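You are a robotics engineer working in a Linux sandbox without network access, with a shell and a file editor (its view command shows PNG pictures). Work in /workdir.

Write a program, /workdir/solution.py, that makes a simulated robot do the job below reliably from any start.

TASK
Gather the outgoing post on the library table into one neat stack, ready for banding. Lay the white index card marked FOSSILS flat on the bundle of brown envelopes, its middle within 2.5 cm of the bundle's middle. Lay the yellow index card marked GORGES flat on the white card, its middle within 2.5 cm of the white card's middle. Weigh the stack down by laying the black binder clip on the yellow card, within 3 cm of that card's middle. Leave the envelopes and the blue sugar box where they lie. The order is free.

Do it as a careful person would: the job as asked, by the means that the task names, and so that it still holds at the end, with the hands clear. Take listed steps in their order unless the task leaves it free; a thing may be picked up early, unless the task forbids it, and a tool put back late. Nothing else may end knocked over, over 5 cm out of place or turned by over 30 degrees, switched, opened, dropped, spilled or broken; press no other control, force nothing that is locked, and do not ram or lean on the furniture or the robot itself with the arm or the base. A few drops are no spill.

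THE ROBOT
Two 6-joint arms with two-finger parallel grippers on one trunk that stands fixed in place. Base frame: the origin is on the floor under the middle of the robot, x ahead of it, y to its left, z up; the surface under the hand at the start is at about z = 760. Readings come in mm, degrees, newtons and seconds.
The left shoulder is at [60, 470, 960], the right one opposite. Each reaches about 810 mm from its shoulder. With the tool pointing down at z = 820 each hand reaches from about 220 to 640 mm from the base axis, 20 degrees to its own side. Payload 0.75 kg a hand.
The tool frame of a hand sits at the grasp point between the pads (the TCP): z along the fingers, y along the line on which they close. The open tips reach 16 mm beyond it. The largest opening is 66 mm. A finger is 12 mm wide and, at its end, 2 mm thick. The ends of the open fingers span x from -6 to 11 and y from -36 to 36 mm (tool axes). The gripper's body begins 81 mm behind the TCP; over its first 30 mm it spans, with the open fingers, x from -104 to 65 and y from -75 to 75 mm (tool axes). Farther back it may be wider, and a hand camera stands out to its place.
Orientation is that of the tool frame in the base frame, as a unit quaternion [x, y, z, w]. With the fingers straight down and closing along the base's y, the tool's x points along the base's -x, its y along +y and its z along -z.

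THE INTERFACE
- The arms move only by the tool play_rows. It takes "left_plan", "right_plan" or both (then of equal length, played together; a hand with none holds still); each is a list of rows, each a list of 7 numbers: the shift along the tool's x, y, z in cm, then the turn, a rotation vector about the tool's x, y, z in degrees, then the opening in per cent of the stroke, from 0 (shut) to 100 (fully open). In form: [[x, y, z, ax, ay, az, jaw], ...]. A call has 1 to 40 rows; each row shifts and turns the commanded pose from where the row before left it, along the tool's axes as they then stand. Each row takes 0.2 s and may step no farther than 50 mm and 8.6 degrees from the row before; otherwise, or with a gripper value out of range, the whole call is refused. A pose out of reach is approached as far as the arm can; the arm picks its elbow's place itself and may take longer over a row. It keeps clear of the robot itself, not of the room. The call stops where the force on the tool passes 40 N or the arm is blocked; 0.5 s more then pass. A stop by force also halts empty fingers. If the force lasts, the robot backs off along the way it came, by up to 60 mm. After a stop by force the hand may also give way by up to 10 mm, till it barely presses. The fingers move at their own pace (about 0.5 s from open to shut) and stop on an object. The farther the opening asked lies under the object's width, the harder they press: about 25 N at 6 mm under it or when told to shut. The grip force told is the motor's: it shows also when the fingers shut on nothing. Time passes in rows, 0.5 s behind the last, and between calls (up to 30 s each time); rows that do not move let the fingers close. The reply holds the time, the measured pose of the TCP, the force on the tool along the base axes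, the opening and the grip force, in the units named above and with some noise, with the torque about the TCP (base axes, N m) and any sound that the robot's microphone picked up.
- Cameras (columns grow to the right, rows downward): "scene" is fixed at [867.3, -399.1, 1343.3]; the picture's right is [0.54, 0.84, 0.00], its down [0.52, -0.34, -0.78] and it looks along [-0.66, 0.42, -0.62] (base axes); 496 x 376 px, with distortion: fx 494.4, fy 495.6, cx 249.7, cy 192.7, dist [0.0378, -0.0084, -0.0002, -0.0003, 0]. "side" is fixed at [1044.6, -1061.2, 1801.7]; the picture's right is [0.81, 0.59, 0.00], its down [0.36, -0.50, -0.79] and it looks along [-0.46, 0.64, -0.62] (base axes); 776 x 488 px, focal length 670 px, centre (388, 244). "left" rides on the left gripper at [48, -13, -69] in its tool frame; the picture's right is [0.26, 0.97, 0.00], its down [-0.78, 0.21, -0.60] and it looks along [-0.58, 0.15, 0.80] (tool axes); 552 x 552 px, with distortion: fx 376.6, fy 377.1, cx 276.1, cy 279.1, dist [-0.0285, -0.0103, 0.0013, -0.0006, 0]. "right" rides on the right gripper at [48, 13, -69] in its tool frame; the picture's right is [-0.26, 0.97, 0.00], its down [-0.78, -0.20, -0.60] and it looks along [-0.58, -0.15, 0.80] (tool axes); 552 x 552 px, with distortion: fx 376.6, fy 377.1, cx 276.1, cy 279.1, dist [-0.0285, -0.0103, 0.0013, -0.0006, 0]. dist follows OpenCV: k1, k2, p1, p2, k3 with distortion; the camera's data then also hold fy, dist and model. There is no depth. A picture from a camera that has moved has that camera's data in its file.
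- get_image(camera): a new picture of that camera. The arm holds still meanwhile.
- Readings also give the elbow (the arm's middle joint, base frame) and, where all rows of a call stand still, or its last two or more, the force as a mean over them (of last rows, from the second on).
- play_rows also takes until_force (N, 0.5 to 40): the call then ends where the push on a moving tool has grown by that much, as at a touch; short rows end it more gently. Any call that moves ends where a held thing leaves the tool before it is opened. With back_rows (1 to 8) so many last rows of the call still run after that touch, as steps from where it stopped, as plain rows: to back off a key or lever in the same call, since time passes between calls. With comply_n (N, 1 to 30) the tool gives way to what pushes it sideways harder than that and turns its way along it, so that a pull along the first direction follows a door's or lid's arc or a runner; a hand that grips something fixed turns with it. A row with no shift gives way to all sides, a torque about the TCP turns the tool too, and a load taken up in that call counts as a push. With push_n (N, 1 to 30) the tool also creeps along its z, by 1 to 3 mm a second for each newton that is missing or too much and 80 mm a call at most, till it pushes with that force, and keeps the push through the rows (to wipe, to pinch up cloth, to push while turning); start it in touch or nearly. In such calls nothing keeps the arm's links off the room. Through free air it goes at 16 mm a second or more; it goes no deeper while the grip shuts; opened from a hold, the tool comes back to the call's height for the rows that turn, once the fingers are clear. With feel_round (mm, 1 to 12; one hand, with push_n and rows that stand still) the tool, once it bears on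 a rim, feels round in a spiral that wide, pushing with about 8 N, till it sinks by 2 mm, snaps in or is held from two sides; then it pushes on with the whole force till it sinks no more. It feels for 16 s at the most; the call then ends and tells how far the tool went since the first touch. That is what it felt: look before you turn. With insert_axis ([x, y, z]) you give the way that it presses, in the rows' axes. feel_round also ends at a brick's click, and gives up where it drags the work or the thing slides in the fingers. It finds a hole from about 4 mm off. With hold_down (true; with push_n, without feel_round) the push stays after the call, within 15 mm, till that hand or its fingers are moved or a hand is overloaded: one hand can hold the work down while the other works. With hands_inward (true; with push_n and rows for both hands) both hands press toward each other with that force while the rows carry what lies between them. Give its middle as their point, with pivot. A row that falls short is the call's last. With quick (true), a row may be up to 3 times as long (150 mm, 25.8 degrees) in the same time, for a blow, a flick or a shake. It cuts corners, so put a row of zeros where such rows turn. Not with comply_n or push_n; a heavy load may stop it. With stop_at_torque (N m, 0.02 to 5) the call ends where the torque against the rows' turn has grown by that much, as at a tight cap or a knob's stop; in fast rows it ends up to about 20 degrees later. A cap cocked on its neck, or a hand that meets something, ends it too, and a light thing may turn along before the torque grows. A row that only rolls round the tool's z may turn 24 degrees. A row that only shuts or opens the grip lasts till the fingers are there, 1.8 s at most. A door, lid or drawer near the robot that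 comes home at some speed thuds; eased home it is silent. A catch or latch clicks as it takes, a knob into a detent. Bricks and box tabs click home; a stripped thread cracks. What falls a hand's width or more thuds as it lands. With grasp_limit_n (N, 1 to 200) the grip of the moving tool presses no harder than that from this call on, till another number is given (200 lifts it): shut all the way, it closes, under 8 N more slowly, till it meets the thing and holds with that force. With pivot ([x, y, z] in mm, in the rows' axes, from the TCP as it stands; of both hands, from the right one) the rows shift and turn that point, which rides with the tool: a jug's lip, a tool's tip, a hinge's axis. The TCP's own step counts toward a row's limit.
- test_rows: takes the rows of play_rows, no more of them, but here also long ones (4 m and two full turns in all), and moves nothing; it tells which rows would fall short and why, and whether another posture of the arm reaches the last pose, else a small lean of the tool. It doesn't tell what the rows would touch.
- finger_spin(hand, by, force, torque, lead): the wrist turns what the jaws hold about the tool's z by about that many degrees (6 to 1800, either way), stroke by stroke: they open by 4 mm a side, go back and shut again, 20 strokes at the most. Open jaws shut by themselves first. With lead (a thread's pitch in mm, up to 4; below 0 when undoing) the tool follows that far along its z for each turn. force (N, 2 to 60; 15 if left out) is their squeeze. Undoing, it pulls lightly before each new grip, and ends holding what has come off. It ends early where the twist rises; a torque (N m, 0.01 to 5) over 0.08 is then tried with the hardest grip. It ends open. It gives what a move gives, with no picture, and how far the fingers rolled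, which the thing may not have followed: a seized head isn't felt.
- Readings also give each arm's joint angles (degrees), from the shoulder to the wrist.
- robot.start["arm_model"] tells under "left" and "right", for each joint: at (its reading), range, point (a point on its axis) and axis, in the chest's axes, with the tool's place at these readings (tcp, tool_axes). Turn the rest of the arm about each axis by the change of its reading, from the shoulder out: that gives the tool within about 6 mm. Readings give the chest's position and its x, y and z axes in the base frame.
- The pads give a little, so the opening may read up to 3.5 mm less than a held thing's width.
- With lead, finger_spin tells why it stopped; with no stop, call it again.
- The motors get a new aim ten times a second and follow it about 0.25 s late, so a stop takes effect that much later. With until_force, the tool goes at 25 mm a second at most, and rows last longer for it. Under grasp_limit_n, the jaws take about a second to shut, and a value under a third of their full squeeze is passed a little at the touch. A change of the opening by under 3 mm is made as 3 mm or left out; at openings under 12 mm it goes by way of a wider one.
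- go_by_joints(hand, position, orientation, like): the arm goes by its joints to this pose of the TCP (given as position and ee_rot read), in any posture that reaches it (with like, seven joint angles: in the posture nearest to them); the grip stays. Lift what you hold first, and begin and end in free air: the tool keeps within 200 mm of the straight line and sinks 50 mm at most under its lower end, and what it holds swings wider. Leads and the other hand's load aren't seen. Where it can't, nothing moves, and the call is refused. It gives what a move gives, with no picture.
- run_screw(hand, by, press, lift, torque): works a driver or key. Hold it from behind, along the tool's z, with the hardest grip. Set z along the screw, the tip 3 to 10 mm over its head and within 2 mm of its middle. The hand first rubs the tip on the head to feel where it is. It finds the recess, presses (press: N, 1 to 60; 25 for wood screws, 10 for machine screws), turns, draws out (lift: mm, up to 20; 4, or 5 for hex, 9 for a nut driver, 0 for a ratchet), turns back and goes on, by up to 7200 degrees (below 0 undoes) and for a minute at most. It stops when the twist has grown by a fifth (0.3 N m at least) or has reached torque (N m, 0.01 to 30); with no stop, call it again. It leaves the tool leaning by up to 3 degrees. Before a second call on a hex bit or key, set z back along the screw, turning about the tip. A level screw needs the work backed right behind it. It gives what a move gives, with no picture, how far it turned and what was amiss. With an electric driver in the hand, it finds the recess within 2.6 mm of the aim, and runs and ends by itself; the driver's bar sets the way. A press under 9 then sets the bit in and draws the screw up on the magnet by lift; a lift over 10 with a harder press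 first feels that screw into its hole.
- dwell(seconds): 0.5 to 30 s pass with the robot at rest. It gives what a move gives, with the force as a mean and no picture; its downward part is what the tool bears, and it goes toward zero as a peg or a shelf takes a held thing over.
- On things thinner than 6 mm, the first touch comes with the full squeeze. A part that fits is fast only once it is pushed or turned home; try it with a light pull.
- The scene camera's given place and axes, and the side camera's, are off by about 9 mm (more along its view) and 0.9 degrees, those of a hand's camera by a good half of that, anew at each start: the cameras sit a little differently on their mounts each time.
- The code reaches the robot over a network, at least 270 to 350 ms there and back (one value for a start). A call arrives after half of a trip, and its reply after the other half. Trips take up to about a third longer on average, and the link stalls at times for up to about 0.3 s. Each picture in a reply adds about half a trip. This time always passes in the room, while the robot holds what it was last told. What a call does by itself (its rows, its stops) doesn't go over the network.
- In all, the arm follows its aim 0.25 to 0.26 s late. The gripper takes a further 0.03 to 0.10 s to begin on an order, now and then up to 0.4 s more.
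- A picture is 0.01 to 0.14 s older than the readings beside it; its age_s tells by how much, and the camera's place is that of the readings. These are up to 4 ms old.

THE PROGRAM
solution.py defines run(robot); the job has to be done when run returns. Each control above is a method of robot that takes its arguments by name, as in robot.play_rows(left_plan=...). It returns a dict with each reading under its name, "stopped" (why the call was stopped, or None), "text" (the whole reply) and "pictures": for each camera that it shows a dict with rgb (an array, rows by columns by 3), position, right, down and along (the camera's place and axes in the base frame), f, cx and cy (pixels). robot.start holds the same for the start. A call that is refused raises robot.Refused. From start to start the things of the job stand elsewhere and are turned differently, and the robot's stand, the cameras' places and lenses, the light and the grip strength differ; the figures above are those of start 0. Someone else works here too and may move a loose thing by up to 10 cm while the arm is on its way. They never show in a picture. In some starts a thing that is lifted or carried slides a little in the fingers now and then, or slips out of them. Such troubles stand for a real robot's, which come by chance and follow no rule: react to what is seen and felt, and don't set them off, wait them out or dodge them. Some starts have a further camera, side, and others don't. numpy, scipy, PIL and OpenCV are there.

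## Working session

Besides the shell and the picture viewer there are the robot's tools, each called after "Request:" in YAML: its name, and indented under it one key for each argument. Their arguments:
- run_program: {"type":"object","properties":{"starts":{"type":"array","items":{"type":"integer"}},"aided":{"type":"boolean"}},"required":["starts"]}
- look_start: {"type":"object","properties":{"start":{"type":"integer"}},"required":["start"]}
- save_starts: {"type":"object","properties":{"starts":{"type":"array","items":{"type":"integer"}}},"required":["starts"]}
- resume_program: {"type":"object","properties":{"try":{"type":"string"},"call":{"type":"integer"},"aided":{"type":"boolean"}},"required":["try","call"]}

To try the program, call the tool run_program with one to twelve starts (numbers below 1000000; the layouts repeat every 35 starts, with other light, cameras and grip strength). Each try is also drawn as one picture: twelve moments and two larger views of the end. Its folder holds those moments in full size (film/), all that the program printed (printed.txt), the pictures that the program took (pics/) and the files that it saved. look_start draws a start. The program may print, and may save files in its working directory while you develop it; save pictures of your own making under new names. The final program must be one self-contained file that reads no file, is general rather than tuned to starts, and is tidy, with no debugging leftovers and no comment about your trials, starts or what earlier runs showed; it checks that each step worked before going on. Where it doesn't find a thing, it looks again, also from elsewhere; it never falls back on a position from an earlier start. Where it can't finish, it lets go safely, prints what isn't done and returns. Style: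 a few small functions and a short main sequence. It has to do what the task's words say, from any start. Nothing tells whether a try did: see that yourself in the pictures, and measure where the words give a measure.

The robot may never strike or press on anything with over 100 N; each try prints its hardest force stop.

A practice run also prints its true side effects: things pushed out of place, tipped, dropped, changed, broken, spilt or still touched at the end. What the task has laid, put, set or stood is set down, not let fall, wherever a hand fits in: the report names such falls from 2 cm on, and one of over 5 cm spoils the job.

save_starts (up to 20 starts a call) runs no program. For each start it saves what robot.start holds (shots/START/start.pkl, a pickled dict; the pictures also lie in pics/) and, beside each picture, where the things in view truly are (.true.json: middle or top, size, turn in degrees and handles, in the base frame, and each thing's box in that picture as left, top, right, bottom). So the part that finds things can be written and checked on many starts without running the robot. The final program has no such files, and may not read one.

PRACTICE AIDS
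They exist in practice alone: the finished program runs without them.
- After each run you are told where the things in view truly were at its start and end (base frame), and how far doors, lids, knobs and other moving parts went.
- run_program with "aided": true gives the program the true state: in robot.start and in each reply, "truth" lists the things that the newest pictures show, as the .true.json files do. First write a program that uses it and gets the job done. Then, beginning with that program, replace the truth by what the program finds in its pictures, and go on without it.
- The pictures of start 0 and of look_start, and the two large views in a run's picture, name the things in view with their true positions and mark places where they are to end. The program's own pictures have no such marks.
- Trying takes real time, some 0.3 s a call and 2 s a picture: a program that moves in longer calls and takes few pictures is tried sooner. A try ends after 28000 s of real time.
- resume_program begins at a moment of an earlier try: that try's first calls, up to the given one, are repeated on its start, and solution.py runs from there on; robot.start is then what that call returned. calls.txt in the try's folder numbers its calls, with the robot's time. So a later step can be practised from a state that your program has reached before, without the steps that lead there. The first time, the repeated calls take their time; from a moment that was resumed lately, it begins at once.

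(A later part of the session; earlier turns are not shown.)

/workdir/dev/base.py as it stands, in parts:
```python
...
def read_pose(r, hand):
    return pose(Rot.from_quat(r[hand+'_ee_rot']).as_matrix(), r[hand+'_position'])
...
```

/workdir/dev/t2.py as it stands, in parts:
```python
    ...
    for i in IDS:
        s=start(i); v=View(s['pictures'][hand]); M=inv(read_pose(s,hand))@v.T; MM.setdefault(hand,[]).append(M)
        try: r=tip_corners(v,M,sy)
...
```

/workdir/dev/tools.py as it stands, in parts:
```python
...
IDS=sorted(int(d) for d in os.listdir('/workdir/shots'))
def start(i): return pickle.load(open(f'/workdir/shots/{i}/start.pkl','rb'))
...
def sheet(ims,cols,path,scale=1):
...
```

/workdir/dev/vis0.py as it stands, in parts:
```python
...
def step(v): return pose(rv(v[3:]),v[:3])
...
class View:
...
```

View /tmp/a.png

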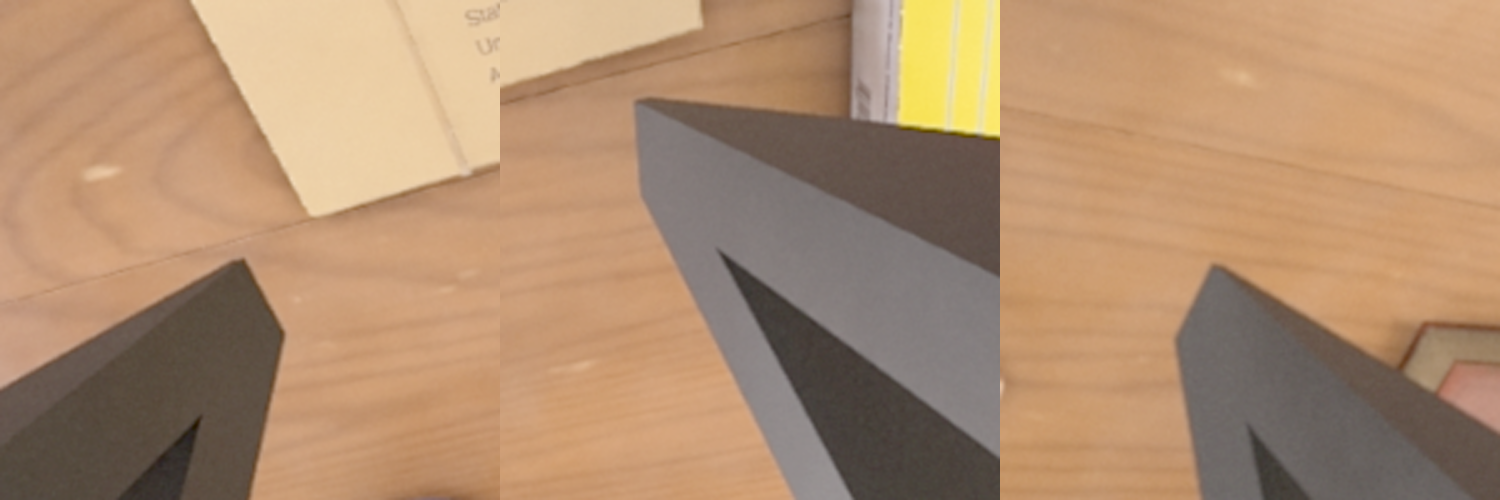

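```bash
cd /workdir/dev; cat > t3.py <<'E'
from tools import *; from vis0 import *
from scipy.sparse import lil_matrix
np.set_printoptions(suppress=True,linewidth=200,precision=2)
def model(g):
    xa,xb,zt,dxa,dya,dxb,dyb=g
    t=np.linspace(.08,.92,14)[:,None]; P=[];D=[]
    for sy in(-1,1):
        c=np.array([[xa+dxa,33+dya,zt-20],[xa,33,zt],[xb,33,zt],[xb+dxb,33+dyb,zt-20]])*[1,sy,1]
        if sy>0: c=c[::-1]
        for a,b in zip(c,c[1:]): P.append(a+t*(b-a)); D.append(np.tile((b-a)/np.linalg.norm(b-a),(len(t),1)))
    return np.vstack(P),np.vstack(D)
def edges(v,X,P,D,mask,reach):
    uv=v.px(app(X,P)); tn=v.px(app(X,P+D))-uv
    n=np.c_[tn[:,1],-tn[:,0]]; n/=np.linalg.norm(n,axis=1)[:,None]
    t=np.arange(-reach-6,reach+6.01,.5); S=uv[:,None]+t[None,:,None]*n[:,None]
    m=v.at(mask.astype(np.float32),S); c=v.at(v.rgb,S)
    k=np.r_[np.ones(10),0,-np.ones(10)]/10
    sc=np.nan_to_num(ndimage.correlate1d(m,k,axis=1,mode='nearest'))-0.002*np.abs(t); sc[:,:12]=sc[:,-12:]=-1
    i=sc.argmax(1); a=np.arange(len(i)); ok=sc[a,i]>0.55
    w=c[a[:,None],i[:,None]+np.arange(-7,8)]
    cin,cout=w[:,:3].mean(1),w[:,-3:].mean(1); d=cin-cout
    fr=np.clip(((w-cout[:,None])*d[:,None]).sum(2)/((d*d).sum(1)[:,None]+1e-6),0,1)
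    off=t[i]+(fr.sum(1)-7.5)*.5
    ok&=np.isfinite(off)
    return ok,(uv+off[:,None]*n)[ok],n[ok]
V=[]
for hand in['right','left']:
    for i in IDS:
        s=start(i); v=View(s['pictures'][hand]); M=inv(read_pose(s,hand))@v.T
        r,g_,b=v.rgb.transpose(2,0,1); w=np.median(r[(r>1.8*b)&(r>1.4*g_)&(r>50)])
        V.append((v,M,(r<0.7*w)&(r-b<0.2*w)&(b-r<0.12*w),hand,i))
g=np.array([7,-3,19,4,7,-4,0.]); X=np.zeros((len(V),6))
for it,reach in enumerate([35,25,15,8,8,4,3]):
    P,D=model(g); E=[edges(v,inv(M@step(x)),P,D,m,reach) for (v,M,m,_,_),x in zip(V,X)]
    s=max(reach/6,.7)
    def one(P,k,x):
        v,M=V[k][:2]; ok,uv,n=E[k]; e=((v.px(app(inv(M@step(x)),P[ok]))-uv)*n).sum(1)
        return np.r_[np.sign(e)*np.sqrt(np.log1p((e/s)**2)),x[:3]/3,x[3:]/.35]
    if it<2:
        for k in range(len(V)): X[k]=least_squares(lambda x:one(P,k,x),X[k]).x
        continue
    def res(z):
        P,_=model(z[:7]); return np.concatenate([one(P,k,z[7+6*k:13+6*k]) for k in range(len(V))])
    n=[e[0].sum()+6 for e in E]; S=lil_matrix((sum(n),7+X.size)); S[:,:7]=1; a=0
    for k in range(len(V)): S[a:a+n[k],7+6*k:13+6*k]=1; a+=n[k]
    z=least_squares(res,np.r_[g,X.ravel()],jac_sparsity=S,x_scale='jac',max_nfev=15).x; g=z[:7]; X=z[7:].reshape(-1,6)
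    print(reach,g,X.mean(0),X.std(0),np.mean(n)-6,np.min(n)-6,np.median(np.abs(res(z))))
print(X[:40].mean(0),X[40:].mean(0)); print(X[:12])
E
time python3 t3.py
```

```text
15 [ 9.1  -1.29 15.69  3.55 10.04 -6.23  1.39] [1.17 0.17 0.13 0.   0.02 0.05] [2.9  3.2  5.37 0.08 0.09 0.26] 81.6 50 0.07630607457590749
8 [ 9.14 -1.27 15.7   3.67  9.85 -6.56  1.62] [1.18 0.18 0.13 0.01 0.01 0.05] [2.89 3.21 5.44 0.11 0.12 0.3 ] 82.425 47 0.11268105593776681
8 [ 9.15 -1.26 15.68  3.67  9.82 -6.55  1.62] [1.19 0.18 0.13 0.01 0.01 0.05] [2.89 3.21 5.43 0.12 0.12 0.3 ] 82.4125 48 0.11288967914219639
4 [ 9.15 -1.26 15.68  3.75  9.55 -6.45  1.56] [1.2  0.18 0.13 0.   0.01 0.05] [2.85 3.23 5.48 0.18 0.18 0.32] 81.8 46 0.19165208312586834
3 [ 9.15 -1.26 15.68  3.76  9.53 -6.44  1.56] [1.2  0.18 0.14 0.   0.01 0.05] [2.85 3.23 5.48 0.18 0.18 0.32] 81.7125 49 0.18896825782437193
[ 0.34  0.03 -0.28  0.03 -0.    0.17] [ 2.07  0.34  0.56 -0.03  0.02 -0.07]
[[ 2.38  1.88 -0.82 -0.06  0.06  0.16]
 [-0.13  0.68 -0.39 -0.37  0.15 -0.3 ]
 [-0.98 -3.84 -0.26 -0.03 -0.18  0.74]
 [ 0.48 -3.96  4.61  0.06 -0.14  0.4 ]
 [-5.41  0.93 -9.57  0.09 -0.12  0.07]
 [ 1.07 -1.06 -5.73  0.03  0.01  0.01]
 [ 2.65 -3.64 13.5   0.73 -0.06  0.51]
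 [ 2.98  6.98 -0.59 -0.13  0.03  0.07]
 [ 1.35 -2.91 -3.81 -0.04 -0.02  0.76]
 [-0.92  0.76 -2.09  0.06  0.13 -0.07]
 [ 1.24  1.53 -4.    0.01 -0.06  0.14]
 [-1.55 -1.17  3.99  0.27 -0.01  0.57]]
real	0m7.042s
user	0m6.694s
sys	0m0.545s
```

```bash
cd /workdir/dev; cat > lib1.py <<'E'
import numpy as np, cv2, pickle
from scipy.spatial.transform import Rotation as Rot
from scipy.optimize import least_squares
from scipy import ndimage
np.set_printoptions(suppress=True,linewidth=200,precision=1)
inv=np.linalg.inv
def pose(R,p):
    T=np.eye(4); T[:3,:3]=R; T[:3,3]=p
    return T
def rv(v): return Rot.from_rotvec(np.radians(v)).as_matrix()
def tr(x,y,z): return pose(np.eye(3),[x,y,z])
def rot(x,y,z): return pose(rv([x,y,z]),[0,0,0])
def app(T,P): return np.asarray(P,float)@T[:3,:3].T+T[:3,3]
def step(v): return pose(rv(v[3:]),v[:3])
def flat(x,y,z,yaw): return pose(rv([0,0,yaw]),[x,y,z])
def read_pose(r,hand): return pose(Rot.from_quat(r[hand+'_ee_rot']).as_matrix(),r[hand+'_position'])
def diff(A,B): return np.r_[A[:3,3]-B[:3,3],np.degrees(Rot.from_matrix(A[:3,:3]@B[:3,:3].T).as_rotvec())]
R0=np.array([[0,0,1],[0,1,0],[-1,0,0.]])
def tool(heading,pitch,roll): return rot(0,0,heading)@rot(0,pitch,0)@pose(R0,[0,0,0])@rot(0,0,roll)
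def ik(T,hand,branch):
    m=np.diag([1,1 if hand=='right' else -1,1,1]); T=m@T@m
    w=T[:3,3]-200*T[:3,2]-[60,-470,960]; r=np.hypot(*w[:2]); d=np.linalg.norm(w); a,b=305.9,300
    if d>a+b: return None
    el=np.arctan2(w[2],r); up=el+np.arccos((a*a+d*d-b*b)/(2*a*d)); lo=el-np.arccos((b*b+d*d-a*a)/(2*b*d))
    q1=np.degrees(np.arctan2(w[1],w[0])); q2=90-np.degrees(up)-11.31; q4=90-np.degrees(lo)-q2
    W=(rv([0,0,q1])@rv([0,-np.degrees(lo),0])).T@T[:3,:3]@R0.T; s=branch
    q5,q6,q7=np.degrees([np.arctan2(s*W[1,0],-s*W[2,0]),s*np.arccos(np.clip(W[0,0],-1,1)),np.arctan2(s*W[0,1],s*W[0,2])])
    return np.array([q1,q2,0,q4,q5,q6,q7])
class View:
    def __init__(s,p):
        s.rgb=p['rgb'].astype(np.float32); s.p=p
        s.T=pose(Rot.from_matrix(np.c_[p['right'],p['down'],p['along']]).as_matrix(),p['position'])
        s.f=np.array([p['f'],p.get('fy',p['f'])]); s.c=np.array([p['cx'],p['cy']]); s.dist=p.get('dist',np.zeros(5))
        r,g,b=cv2.GaussianBlur(s.rgb,(0,0),0.7).transpose(2,0,1)
        top=np.maximum(r,np.maximum(g,b))+1
        hue=(g-b)/np.maximum(r-b,8); sat=(top-np.minimum(b,np.minimum(r,g)))/top
        w=np.median(r[(r>1.8*b)&(r>1.4*g)&(r>50)])
        s.m=dict(yellow=(hue>0.74)&(sat>0.18)&(g>110)&(r>0.85*g),white=(sat<0.2)&(top>140),bundle=(hue>0.5)&(hue<0.74)&(sat>0.3)&(sat<0.65)&(top>70),dark=(r<0.7*w)&(r-b<0.2*w)&(b-r<0.12*w))
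    def px(s,Q):
        z=np.maximum(Q[...,2],1); x,y=Q[...,0]/z,Q[...,1]/z
        k1,k2,p1,p2,_=s.dist; r=np.minimum(x*x+y*y,2); g=1+k1*r+k2*r*r
        return np.stack([x*g+2*p1*x*y+p2*(r+2*x*x),y*g+p1*(r+2*y*y)+2*p2*x*y],-1)*s.f+s.c
    def at(s,im,uv):
        uv=uv.astype(np.float32)
        return cv2.remap(im,uv[...,0],uv[...,1],cv2.INTER_LINEAR,borderMode=cv2.BORDER_CONSTANT,borderValue=(np.nan,)*3)
def sample(lines,n):
    t=np.linspace(.06,.94,n)[:,None]; P=[];D=[]
    for c in lines:
        c=np.array(c,float)
        for a,b in zip(c,c[1:]): P.append(a+t*(b-a)); D.append(np.tile((b-a)/np.linalg.norm(b-a),(n,1)))
    return np.vstack(P),np.vstack(D)
def rect(L,W): return sample([np.array([[1,1,0],[1,-1,0],[-1,-1,0],[-1,1,0],[1,1,0]])*[L/2,W/2,0]],24)
TIP=np.array([[12.9,42.5,-4.3],[9.15,33,15.7],[-1.25,33,15.7],[-7.7,34.6,-4.3]])
SHAPE=dict(white=rect(127,76),yellow=rect(127,76),bundle=rect(222,112),dark=sample([TIP*[1,-1,1],TIP[::-1]],14))
def edges(v,X,name,reach):
    P,D=SHAPE[name]
    uv=v.px(app(X,P)); tn=v.px(app(X,P+D))-uv
    n=np.c_[tn[:,1],-tn[:,0]]; n/=np.linalg.norm(n,axis=1)[:,None]+1e-9
    t=np.arange(-reach-6,reach+6.01,.5); S=uv[:,None]+t[None,:,None]*n[:,None]
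    m=v.at(v.m[name].astype(np.float32),S); c=v.at(v.rgb,S)
    k=np.r_[np.ones(10),0,-np.ones(10)]/10
    sc=np.nan_to_num(ndimage.correlate1d(m,k,axis=1,mode='nearest'))-0.002*np.abs(t); sc[:,:12]=sc[:,-12:]=-1
    i=sc.argmax(1); a=np.arange(len(i)); ok=sc[a,i]>0.55
    w=c[a[:,None],i[:,None]+np.arange(-7,8)]
    cin,cout=w[:,:3].mean(1),w[:,-3:].mean(1); d=cin-cout
    fr=np.clip(((w-cout[:,None])*d[:,None]).sum(2)/((d*d).sum(1)[:,None]+1e-6),0,1)
    off=t[i]+(fr.sum(1)-7.5)*.5
    ok&=np.isfinite(off)
    return P[ok],(uv+off[:,None]*n)[ok],n[ok]
def fit_cam(v,T0,objs,sig=(20,4),reaches=(40,25,12,6,3)):
    x=np.zeros(6)
    for reach in reaches:
        C=inv(T0@step(x)); E=[(T,*edges(v,C@T,n,reach)) for n,T in objs]
        def err(x):
            C=inv(T0@step(x)); return np.concatenate([((v.px(app(C@T,P))-uv)*n).sum(1) for T,P,uv,n in E])
        def res(x):
            e=err(x); return np.r_[np.sign(e)*np.sqrt(np.log1p((e/max(reach/6,.7))**2)),x[:3]/sig[0],x[3:]/sig[1]]
        x=least_squares(res,x).x
    return T0@step(x),err(x)
def true_objs(r):
    t=r['truth']; out={}
    c=[x for x in t if x['name']=='index card']
    return c,{x['name']:x for x in t}
def truth(r):
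    for th in r.get('truth') or []:
        if th['name'] in('index card','binder clip','bundle of envelopes','sugar box'):
            print('      T',th['name'],th['centre'],th.get('size'),'yaw',th.get('yaw'),'tilt',th.get('tilt'),th.get('foot_top_z'))
class Arm:
    def __init__(s,robot,hand):
        s.robot,s.hand,s.last,s.jaw,s.corr=robot,hand,robot.start,100,np.eye(4)
    def calib(s,p):
        v=View(p); s.M,e=fit_cam(v,inv(s.read())@v.T,[('dark',np.eye(4))],(4,.35)); print('mount',diff(s.M,inv(s.read())@v.T),len(e),np.median(abs(e)))
    def read(s): return read_pose(s.last,s.hand)
    def now(s): return s.corr@s.read()
    def look(s,objs):
        v=View(s.robot.get_image(camera=s.hand)['pictures'][s.hand])
        T,e=fit_cam(v,s.now()@s.M,objs); old=s.now(); s.corr=T@inv(s.M)@inv(s.read())
        print('look',len(e),(abs(e)<1.5).sum(),'change',diff(s.now(),old),'total',diff(s.now(),s.read()))
    def go(s,goals,mm=35,deg=7,hold=0,**kw):
        if isinstance(goals,np.ndarray): goals=[(goals,None)]
        rows=[]; cur=s.now()
        for G,j in goals:
            j=s.jaw if j is None else j
            D=inv(cur)@G; w=Rot.from_matrix(D[:3,:3]).as_rotvec(); A=cur
            n=int(max(1,np.ceil(np.linalg.norm(D[:3,3])/mm),np.ceil(np.degrees(np.linalg.norm(w))/deg)))
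            for k in range(1,n+1):
                B=A@pose(Rot.from_rotvec(w*k/n).as_matrix(),D[:3,3]*k/n); d=inv(cur)@B; cur=B
                rows.append([*map(float,d[:3,3]/10),*map(float,np.degrees(Rot.from_matrix(d[:3,:3]).as_rotvec())),float(s.jaw+(j-s.jaw)*k/n)])
            s.jaw=j
        rows+=[[0]*6+[s.jaw]]*hold
        for i in range(0,len(rows),40):
            s.last=s.robot.play_rows(**{s.hand+'_plan':rows[i:i+40]},**kw)
            if s.last['stopped']: break
        s.report(G)
    def settle(s,G,n=3,tol=1.5):
        for _ in range(n):
            if np.abs(diff(s.now(),G)*[1,1,1,2,2,2]).max()<tol: break
            s.go(G,mm=15)
    def jgo(s,G,branch):
        T=inv(s.corr)@G; q=ik(T,s.hand,branch); print('ik',q)
        s.last=s.robot.go_by_joints(hand=s.hand,position=T[:3,3].tolist(),orientation=Rot.from_matrix(T[:3,:3]).as_quat().tolist(),like=q.tolist()); s.report(G)
    def report(s,G):
        r=s.last; h=s.hand
        extra={k:v for k,v in r.items() if not k.startswith(('left','right','chest')) and k not in('text','time_s','pictures','truth','stopped')}
        print(f"t={r['time_s']} stop={r['stopped']} pos={s.now()[:3,3]} err={diff(s.now(),G)} F={r[h+'_ft_force']} gap={r[h+'_finger_gap']} gf={r[h+'_grip_force']} q={r[h+'_joint angles']} {extra or ''}")
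def snap(robot,*cams):
    for c in cams: r=robot.get_image(camera=c)
    truth(r)
E
cat > e2.py <<'E'
def run(robot):
    a=Arm(robot,'right'); a.calib(robot.start['pictures']['right'])
    print(ik(a.read(),'right',1),a.last['right_joint angles'])
    W=flat(470,71,815.5,0); Y=flat(470,-19,815.5,0); B=flat(390,-209,774,92)
    O=[('white',W),('yellow',Y),('bundle',B)]
    psi=35; th=22
    Rg=rot(0,th,0)@tool(psi,0,90)
    def at_tip(p,R,gap=66): return tr(*p)@R@tr(-4,gap/2,-15.7)
    tip=np.array([406.5+13,71,803])
    G=at_tip(tip,Rg); pre=G@tr(0,0,-50)
    a.jgo(tr(0,0,50)@pre,-1); a.look(O)
    a.go(pre,mm=15); a.look(O); a.settle(pre); a.look(O); snap(robot,'scene','side')
    a.go(G@tr(0,0,-15),mm=10); a.settle(G@tr(0,0,-15)); a.look(O); a.go(G,mm=8); a.settle(G); a.look(O); snap(robot,'scene','side')
    hinge=tr(533.5,71,814)
    goals=[]
    for k,t in enumerate(np.linspace(0,th,7)[1:]):
        p=app(hinge@rot(0,t,0),[-114,0,-6*(1-t/th)])
        jaw=100-14*(k+1)
        goals.append((at_tip(p,Rg,jaw*.66),jaw))
    a.go(goals,mm=8); snap(robot,'right','scene')
    a.go([(a.now(),0)],hold=3); snap(robot,'right','scene')
    a.go(tr(0,0,40)@a.now(),mm=10); snap(robot,'right','side','left','scene')
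E
cat lib1.py e2.py > ../solution.py
```

```text
(no output)
```

Request:
run_program:
  starts: [0]
  aided: true

```text
start 0: the program ran to its end; ended at 26 s after 26 calls; force stops 0; side effects: card is still touched; card doesn't lie flat; picture: runs/004_start0/film.png
truly, at the start (base frame, mm): index card middle [470.0, 71.0, 815.0], turned 0.0 degrees; bundle of envelopes middle [390.0, -209.0, 767.0], turned 92.0 degrees; index card middle [470.0, -19.0, 815.0], turned 0.0 degrees; binder clip middle [294.0, 8.0, 768.0], turned 76.0 degrees; sugar box middle [483.0, 36.0, 787.0], turned -90.0 degrees; eraser middle [580.0, 256.0, 766.0], turned -90.0 degrees; mug middle [640.0, -360.0, 807.0], turned -70.0 degrees; teaspoon middle [540.0, -470.0, 767.0], turned -85.0 degrees; kitchen scale tare button middle [744.0, -65.0, 779.0], slid to -0.0 (shut 0.0, open 2.0)
truly, at the end (base frame, mm): index card middle [475.0, 73.0, 864.0], turned 0.0 degrees; bundle of envelopes middle [390.0, -209.0, 767.0], turned 92.0 degrees; index card middle [471.0, -19.0, 815.0], turned 0.0 degrees; binder clip middle [294.0, 8.0, 768.0], turned 76.0 degrees; sugar box middle [484.0, 36.0, 787.0], turned -90.0 degrees; eraser middle [580.0, 256.0, 766.0], turned -90.0 degrees; kitchen scale tare button middle [744.0, -65.0, 779.0], slid to -0.0 (shut 0.0, open 2.0); ink pad middle [800.0, 180.0, 768.0], turned -90.0 degrees; kitchen scale middle [830.0, -10.0, 769.0], turned -90.0 degrees
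truly, parts that move: kitchen scale tare button slides from 0 (shut) to 2 (open) mm: -0 at the start, -0 to -0 on the way, -0 at the end
.4] gap=65.9 gf=0.0 q=[63.1, 46.4, 0.0, 91.6, 45.2, -38.5, 71.6] 
look 145 144 change [ 0.3  0.1  0.6  0.  -0.1  0. ] total [-0.9  6.5 -5.8  0.6  1.8  0.8]
      T index card [470.0, 71.0, 815.0] [127.0, 76.0, 2.0] yaw 0.0 tilt 0 [813.0, 817.0]
      T bundle of envelopes [390.0, -209.0, 767.0] [224.0, 114.0, 14.0] yaw 92.0 tilt 0 [760.0, 774.0]
      T index card [470.0, -19.0, 815.0] [127.0, 76.0, 2.0] yaw 0.0 tilt 0 [813.0, 817.0]
      T binder clip [294.0, 8.0, 768.0] [32.0, 53.0, 17.0] yaw 76.0 tilt 0 [760.0, 777.0]
      T sugar box [483.0, 36.0, 787.0] [170.0, 112.0, 54.0] yaw -90.0 tilt 0 [760.0, 814.0]
t=17.4 stop=None pos=[420.2  57.7 843.9] err=[  0.2  -1.  -21.7  -1.5   0.8  -0.1] F=[6.3, 11.0, -11.2] gap=10.5 gf=0.0 q=[63.4, 45.0, 0.0, 91.6, 48.5, -36.5, 67.8] 
      T index card [476.0, 71.0, 827.0] [127.0, 76.0, 2.0] yaw 0.0 tilt 12 [812.0, 842.0]
      T bundle of envelopes [390.0, -209.0, 767.0] [224.0, 114.0, 14.0] yaw 92.0 tilt 0 [760.0, 774.0]
      T index card [471.0, -19.0, 815.0] [127.0, 76.0, 2.0] yaw 0.0 tilt 0 [813.0, 817.0]
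      T binder clip [294.0, 8.0, 768.0] [32.0, 53.0, 17.0] yaw 76.0 tilt 0 [760.0, 777.0]
      T sugar box [484.0, 36.0, 787.0] [170.0, 112.0, 54.0] yaw -90.0 tilt 0 [760.0, 814.0]
t=20.3 stop=None pos=[420.2  57.8 843.9] err=[-0.   0.1  0.   0.   0.   0. ] F=[7.6, 14.2, -2.8] gap=2.0 gf=24.8 q=[63.4, 45.0, 0.0, 91.6, 48.5, -36.5, 67.8] 
      T index card [476.0, 71.0, 830.0] [127.0, 76.0, 2.0] yaw 0.0 tilt 13 [812.0, 847.0]
      T bundle of envelopes [390.0, -209.0, 767.0] [224.0, 114.0, 14.0] yaw 92.0 tilt 0 [760.0, 774.0]
      T index card [471.0, -19.0, 815.0] [127.0, 76.0, 2.0] yaw 0.0 tilt 0 [813.0, 817.0]
      T binder clip [294.0, 8.0, 768.0] [32.0, 53.0, 17.0] yaw 76.0 tilt 0 [760.0, 777.0]
      T sugar box [484.0, 36.0, 787.0] [170.0, 112.0, 54.0] yaw -90.0 tilt 0 [760.0, 814.0]
t=23.3 stop=None pos=[421.4  58.4 884.6] err=[ 1.2  0.6  0.7  0.4 -0.5 -0.3] F=[8.8, 15.5, -10.0] gap=2.0 gf=25.4 q=[63.5, 39.9, 0.0, 92.1, 53.5, -34.3, 61.8] 
      T index card [475.0, 73.0, 864.0] [127.0, 76.0, 2.0] yaw 0.0 tilt 23 [837.0, 890.0]
      T bundle of envelopes [390.0, -209.0, 767.0] [224.0, 114.0, 14.0] yaw 92.0 tilt 0 [760.0, 774.0]
      T index card [471.0, -19.0, 815.0] [127.0, 76.0, 2.0] yaw 0.0 tilt 0 [813.0, 817.0]
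      T binder clip [294.0, 8.0, 768.0] [32.0, 53.0, 17.0] yaw 76.0 tilt 0 [760.0, 777.0]
      T sugar box [484.0, 36.0, 787.0] [170.0, 112.0, 54.0] yaw -90.0 tilt 0 [760.0, 814.0]
```

```bash
cd /workdir/runs/004_start0; grep -v '  T ' printed.txt | cut -c1-250; cat calls.txt | tr '\n' ';'; ls pics | grep png | tr '\n' ' '; cd /workdir/dev; cat > sh.py <<'E'
import sys; from tools import *
d=glob.glob(f'/workdir/runs/{int(sys.argv[1]):03d}_*')[0]; cols=int(sys.argv[2]); sc=float(sys.argv[3])
ims=[]
for n in sys.argv[4:]:
    for f in sorted(glob.glob(f'{d}/pics/{n}*.png')):
        im=np.array(Image.open(f).convert('RGB'))
        if im.shape[1]>560: im=im[:,112:664].copy()
        cv2.putText(im,os.path.basename(f)[:-4],(5,18),0,.6,(0,255,0),2); ims.append(im)
sheet(ims,cols,'/tmp/a.png',sc)
E
```

```text
mount [-1.6  2.1 -1.8 -0.1 -0.1  0.1] 83 0.10901705699319192
[42.2 14.2  0.  82.8  0.  83.7 42.2] [42.3, 14.4, 0.0, 82.8, 0.0, 83.7, 42.2]
ik [ 65.9  32.8   0.  103.   50.1 -36.8  68.9]
t=3.3 stop=None pos=[384.7  29.9 899.2] err=[ 0.6 -0.1 -3.7 -0.3  0.5 -0. ] F=[3.5, 2.0, 4.7] gap=65.9 gf=0.1 q=[65.8, 33.3, 0.0, 102.7, 50.2, -36.2, 68.8] 
look 167 167 change [-1.   6.3 -5.5  0.5  1.8  0.8] total [-1.   6.3 -5.5  0.5  1.8  0.8]
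t=5.5 stop=None pos=[384.1  30.7 850.4] err=[ 0.   0.7 -2.5 -0.3  0.2  0.1] F=[0.2, -0.8, 5.6] gap=65.9 gf=0.2 q=[65.8, 39.6, 0.0, 103.1, 44.8, -42.5, 74.8] 
look 177 177 change [ 2.2 -0.7  0.6  0.2 -0.  -0.2] total [-0.1  6.  -5.   0.6  1.8  0.5]
t=7.2 stop=None pos=[385.4  30.2 851.8] err=[ 1.3  0.2 -1.1  0.   0.  -0.2] F=[3.9, 4.1, 2.3] gap=65.9 gf=0.0 q=[66.0, 39.6, 0.0, 103.2, 44.8, -43.0, 74.8] 
look 177 176 change [-0.9  0.2 -1.2 -0.1  0.2  0.1] total [-1.   6.2 -6.1  0.5  1.9  0.6]
t=10.5 stop=None pos=[407.3  46.1 841. ] err=[-3.4 -4.  -1.1 -0.1 -0.1  0.3] F=[-6.9, -13.4, 5.7] gap=65.9 gf=0.0 q=[63.9, 43.7, 0.0, 96.7, 43.4, -40.4, 74.0] 
t=11.6 stop=None pos=[409.7  50.8 842.6] err=[-1.   0.7  0.4 -0.2 -0.   0.2] F=[-7.9, -14.1, 5.7] gap=65.9 gf=0.0 q=[63.9, 44.1, 0.0, 95.2, 44.4, -39.6, 72.8] 
look 156 155 change [ 0.6 -0.3  0.7  0.  -0.   0.1] total [-0.9  6.2 -6.1  0.5  1.9  0.7]
t=13.4 stop=None pos=[421.7  57.3 837.2] err=[-0.3 -1.4 -0.4 -0.1  0.  -0.3] F=[-8.9, -14.3, 5.4] gap=65.9 gf=0.0 q=[63.1, 46.4, 0.0, 91.6, 45.2, -38.5, 71.6] 
look 145 144 change [ 0.3  0.1  0.6  0.  -0.1  0. ] total [-0.9  6.5 -5.8  0.6  1.8  0.8]
t=17.4 stop=None pos=[420.2  57.7 843.9] err=[  0.2  -1.  -21.7  -1.5   0.8  -0.1] F=[6.3, 11.0, -11.2] gap=10.5 gf=0.0 q=[63.4, 45.0, 0.0, 91.6, 48.5, -36.5, 67.8] 
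t=20.3 stop=None pos=[420.2  57.8 843.9] err=[-0.   0.1  0.   0.   0.   0. ] F=[7.6, 14.2, -2.8] gap=2.0 gf=24.8 q=[63.4, 45.0, 0.0, 91.6, 48.5, -36.5, 67.8] 
t=23.3 stop=None pos=[421.4  58.4 884.6] err=[ 1.2  0.6  0.7  0.4 -0.5 -0.3] F=[8.8, 15.5, -10.0] gap=2.0 gf=25.4 q=[63.5, 39.9, 0.0, 92.1, 53.5, -34.3, 61.8] 
1 3.3 s go_by_joints;2 3.6 s get_image;3 5.5 s play_rows;4 5.8 s get_image;5 7.2 s play_rows;6 7.5 s get_image;7 8.1 s get_image;8 8.6 s get_image;9 10.5 s play_rows;10 11.6 s play_rows;11 11.9 s get_image;12 13.4 s play_rows;13 13.8 s get_image;14 14.4 s get_image;15 14.9 s get_image;16 17.4 s play_rows;17 17.7 s get_image;18 18.2 s get_image;19 20.3 s play_rows;20 20.7 s get_image;21 21.3 s get_image;22 23.3 s play_rows;23 23.7 s get_image;24 24.2 s get_image;25 24.8 s get_image;26 25.3 s get_image;000_left.png 000_right.png 000_scene.png 000_side.png 002_right.png 005_right.png 007_right.png 008_scene.png 009_side.png 012_right.png 015_right.png 016_scene.png 017_side.png 019_right.png 020_scene.png 022_right.png 023_scene.png 025_right.png 026_side.png 027_left.png 028_scene.png 
```

```bash
cd /workdir/dev; python3 sh.py 4 4 0.85 007 015 019 025 008 016 020 028 027
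```

```text
(no output)
```

View /tmp/a.png

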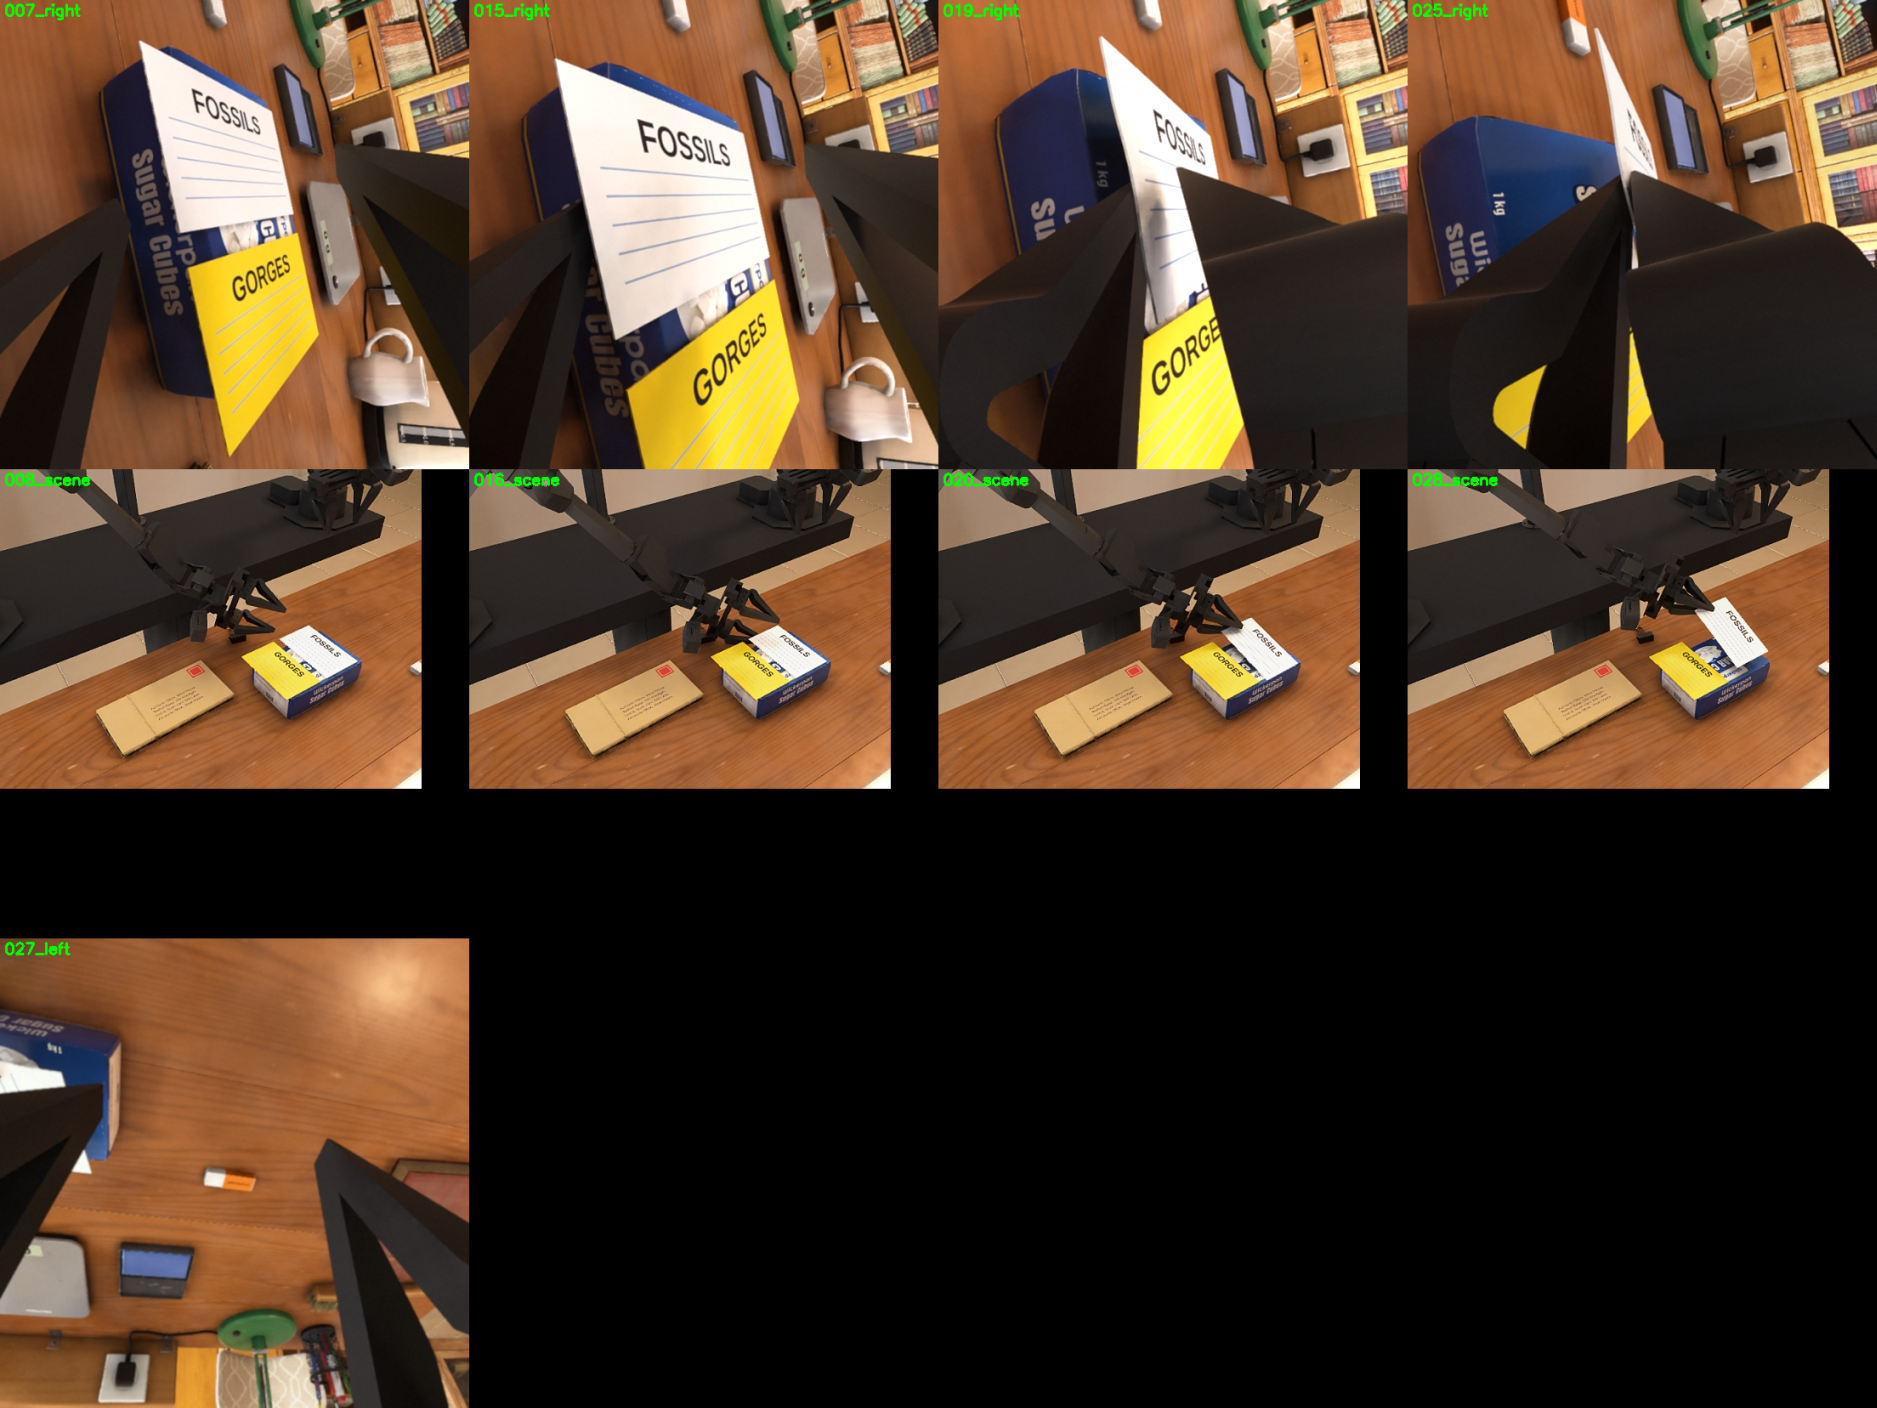

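```bash
cd /workdir/dev; cat > e3.py <<'E'
def run(robot):
    a=Arm(robot,'right'); rng=np.random.default_rng(0); log=[]
    for G,br in[(tr(380,30,930)@rot(0,22,0)@tool(35,0,90),-1),(tr(330,-220,900)@tool(10,35,90),-1),(tr(330,-100,900)@tool(20,90,0),1)]:
        if a.last['right_position'][1]<-400: G=tr(60,-470,0)@rot(0,0,-70)@tr(-60,470,0)@G
        a.jgo(G,br); cmd=G
        log.append(('j',ik(cmd,'right',br),ik(a.read(),'right',br),a.last['right_joint angles'],a.last['right_ft_force'],a.last['right_torque']))
        for k in range(14):
            sc=[30,30,8][k%3]
            T=tr(*rng.uniform(-sc,sc,3))@(G if sc>10 else cmd)@rot(*rng.uniform(-sc/5,sc/5,3))
            D=inv(cmd)@T; n=4; w=Rot.from_matrix(D[:3,:3]).as_rotvec(); rows=[]; cur=cmd
            for i in range(1,n+1):
                B=cmd@pose(Rot.from_rotvec(w*i/n).as_matrix(),D[:3,3]*i/n); d=inv(cur)@B; cur=B
                rows.append([*map(float,d[:3,3]/10),*map(float,np.degrees(Rot.from_matrix(d[:3,:3]).as_rotvec())),100])
            cmd=T; a.last=robot.play_rows(right_plan=rows)
            log.append(('m',ik(cmd,'right',br),ik(a.read(),'right',br),a.last['right_joint angles'],a.last['right_ft_force'],a.last['right_torque']))
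    pickle.dump(log,open('log.pkl','wb'))
E
cat lib1.py e3.py > ../solution.py
```

```text
(no output)
```

Request:
run_program:
  starts: [0,5]

```text
start 0: the program ran to its end; ended at 79 s after 45 calls; force stops 0; side effects: none; picture: runs/005_start0/film.png
truly, at the start (base frame, mm): index card middle [470.0, 71.0, 815.0], turned 0.0 degrees; bundle of envelopes middle [390.0, -209.0, 767.0], turned 92.0 degrees; index card middle [470.0, -19.0, 815.0], turned 0.0 degrees; binder clip middle [294.0, 8.0, 768.0], turned 76.0 degrees; sugar box middle [483.0, 36.0, 787.0], turned -90.0 degrees; eraser middle [580.0, 256.0, 766.0], turned -90.0 degrees; mug middle [640.0, -360.0, 807.0], turned -70.0 degrees; teaspoon middle [540.0, -470.0, 767.0], turned -85.0 degrees; kitchen scale tare button middle [744.0, -65.0, 779.0], slid to -0.0 (shut 0.0, open 2.0)
truly, at the end (base frame, mm): index card middle [470.0, 71.0, 815.0], turned 0.0 degrees; bundle of envelopes middle [390.0, -209.0, 767.0], turned 92.0 degrees; index card middle [470.0, -19.0, 815.0], turned 0.0 degrees; binder clip middle [294.0, 8.0, 768.0], turned 76.0 degrees; sugar box middle [483.0, 36.0, 787.0], turned -90.0 degrees; eraser middle [580.0, 256.0, 766.0], turned -90.0 degrees; mug middle [640.0, -360.0, 807.0], turned -70.0 degrees; kitchen scale tare button middle [744.0, -65.0, 779.0], slid to -0.0 (shut 0.0, open 2.0)
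truly, parts that move: kitchen scale tare button slides from 0 (shut) to 2 (open) mm: -0 at the start, -0 to -0 on the way, -0 at the end; kettle switch turns from 0 (shut) to 14 (open) degrees: 0 at the start, 0 to 0 on the way, 0 at the end
ik [ 66.4  29.1   0.  103.1  54.7 -34.9  63.6]
t=3.2 stop=None pos=[380.5  30.  926.5] err=[ 0.5  0.  -3.5 -0.3  0.4  0.1] F=[3.3, 1.8, 4.9] gap=65.9 gf=0.1 q=[66.3, 29.5, 0.0, 102.9, 54.8, -34.4, 63.5] 
ik [ 63.9   2.1   0.  142.   85.3 -41.6  44.4]
t=28.5 stop=None pos=[ 329.8 -219.5  890.1] err=[-0.2  0.5 -9.9 -0.9  0.9  0.1] F=[7.5, 10.1, -7.9] gap=65.9 gf=0.0 q=[63.7, 4.0, 0.0, 141.6, 84.9, -41.1, 44.9] 
ik [53.9 24.4  0.  86.9 -0.  68.8 33.9]
t=55.5 stop=None pos=[ 326.3 -101.7  894. ] err=[-3.7 -1.7 -6.  -0.5  0.6 -0.1] F=[-11.1, -14.0, -1.6] gap=65.9 gf=0.0 q=[54.0, 24.6, 0.0, 87.7, 0.3, 68.3, 33.9]

start 5: the program ran to its end; ended at 77 s after 45 calls; force stops 0; side effects: none; picture: runs/005_start5/film.png
truly, at the start (base frame, mm): index card middle [420.0, 205.0, 815.0], turned 0.0 degrees; bundle of envelopes middle [385.0, -149.0, 767.0], turned -172.0 degrees; index card middle [420.0, 115.0, 815.0], turned 0.0 degrees; binder clip middle [355.0, 10.0, 768.0], turned 30.0 degrees; sugar box middle [433.0, 170.0, 787.0], turned -90.0 degrees; mug middle [590.0, -260.0, 807.0], turned -70.0 degrees; eraser middle [530.0, 390.0, 766.0], turned -90.0 degrees; teaspoon middle [490.0, -370.0, 767.0], turned -85.0 degrees; kitchen scale tare button middle [694.0, 35.0, 779.0], slid to -0.0 (shut 0.0, open 2.0); milk jug middle [750.0, -110.0, 810.0], turned 90.0 degrees
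truly, at the end (base frame, mm): index card middle [420.0, 205.0, 815.0], turned 0.0 degrees; bundle of envelopes middle [385.0, -149.0, 767.0], turned -172.0 degrees; index card middle [420.0, 115.0, 815.0], turned 0.0 degrees; binder clip middle [355.0, 10.0, 768.0], turned 30.0 degrees; sugar box middle [433.0, 170.0, 787.0], turned -90.0 degrees; mug middle [590.0, -260.0, 807.0], turned -70.0 degrees; eraser middle [530.0, 390.0, 766.0], turned -90.0 degrees; teaspoon middle [490.0, -370.0, 767.0], turned -85.0 degrees; kitchen scale tare button middle [694.0, 35.0, 779.0], slid to -0.0 (shut 0.0, open 2.0); milk jug middle [750.0, -110.0, 810.0], turned 90.0 degrees; kettle switch middle [717.0, -281.0, 798.0], turned to 0.0 degrees (shut 0.0, open 14.0); mug middle [640.0, -400.0, 807.0], turned -120.0 degrees
truly, parts that move: kitchen scale tare button slides from 0 (shut) to 2 (open) mm: -0 at the start, -0 to -0 on the way, -0 at the end; kettle switch turns from 0 (shut) to 14 (open) degrees: 0 at the start, 0 to 0 on the way, 0 at the end
ik [ 66.4  29.1   0.  103.1  54.7 -34.9  63.6]
t=3.3 stop=None pos=[380.6  29.8 926.4] err=[ 0.6 -0.2 -3.6 -0.4  0.5  0. ] F=[2.2, 1.0, 4.9] gap=65.9 gf=0.2 q=[66.3, 29.5, 0.0, 102.8, 55.0, -34.3, 63.4] 
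ik [ 63.9   2.1   0.  142.   85.3 -41.6  44.4]
t=27.9 stop=None pos=[ 329.6 -219.5  889.5] err=[ -0.4   0.5 -10.5  -0.9   0.9   0.3] F=[6.3, 9.3, -7.9] gap=65.9 gf=0.1 q=[63.7, 4.0, 0.0, 141.8, 84.4, -41.1, 45.4] 
ik [53.9 24.4  0.  86.9 -0.  68.8 33.9]
t=54.2 stop=None pos=[ 327.1 -101.3  894.2] err=[-2.9 -1.3 -5.8 -0.2  0.5  0. ] F=[-10.1, -12.3, -2.2] gap=65.9 gf=0.0 q=[53.9, 24.7, 0.0, 87.6, 0.4, 68.3, 33.7]
```

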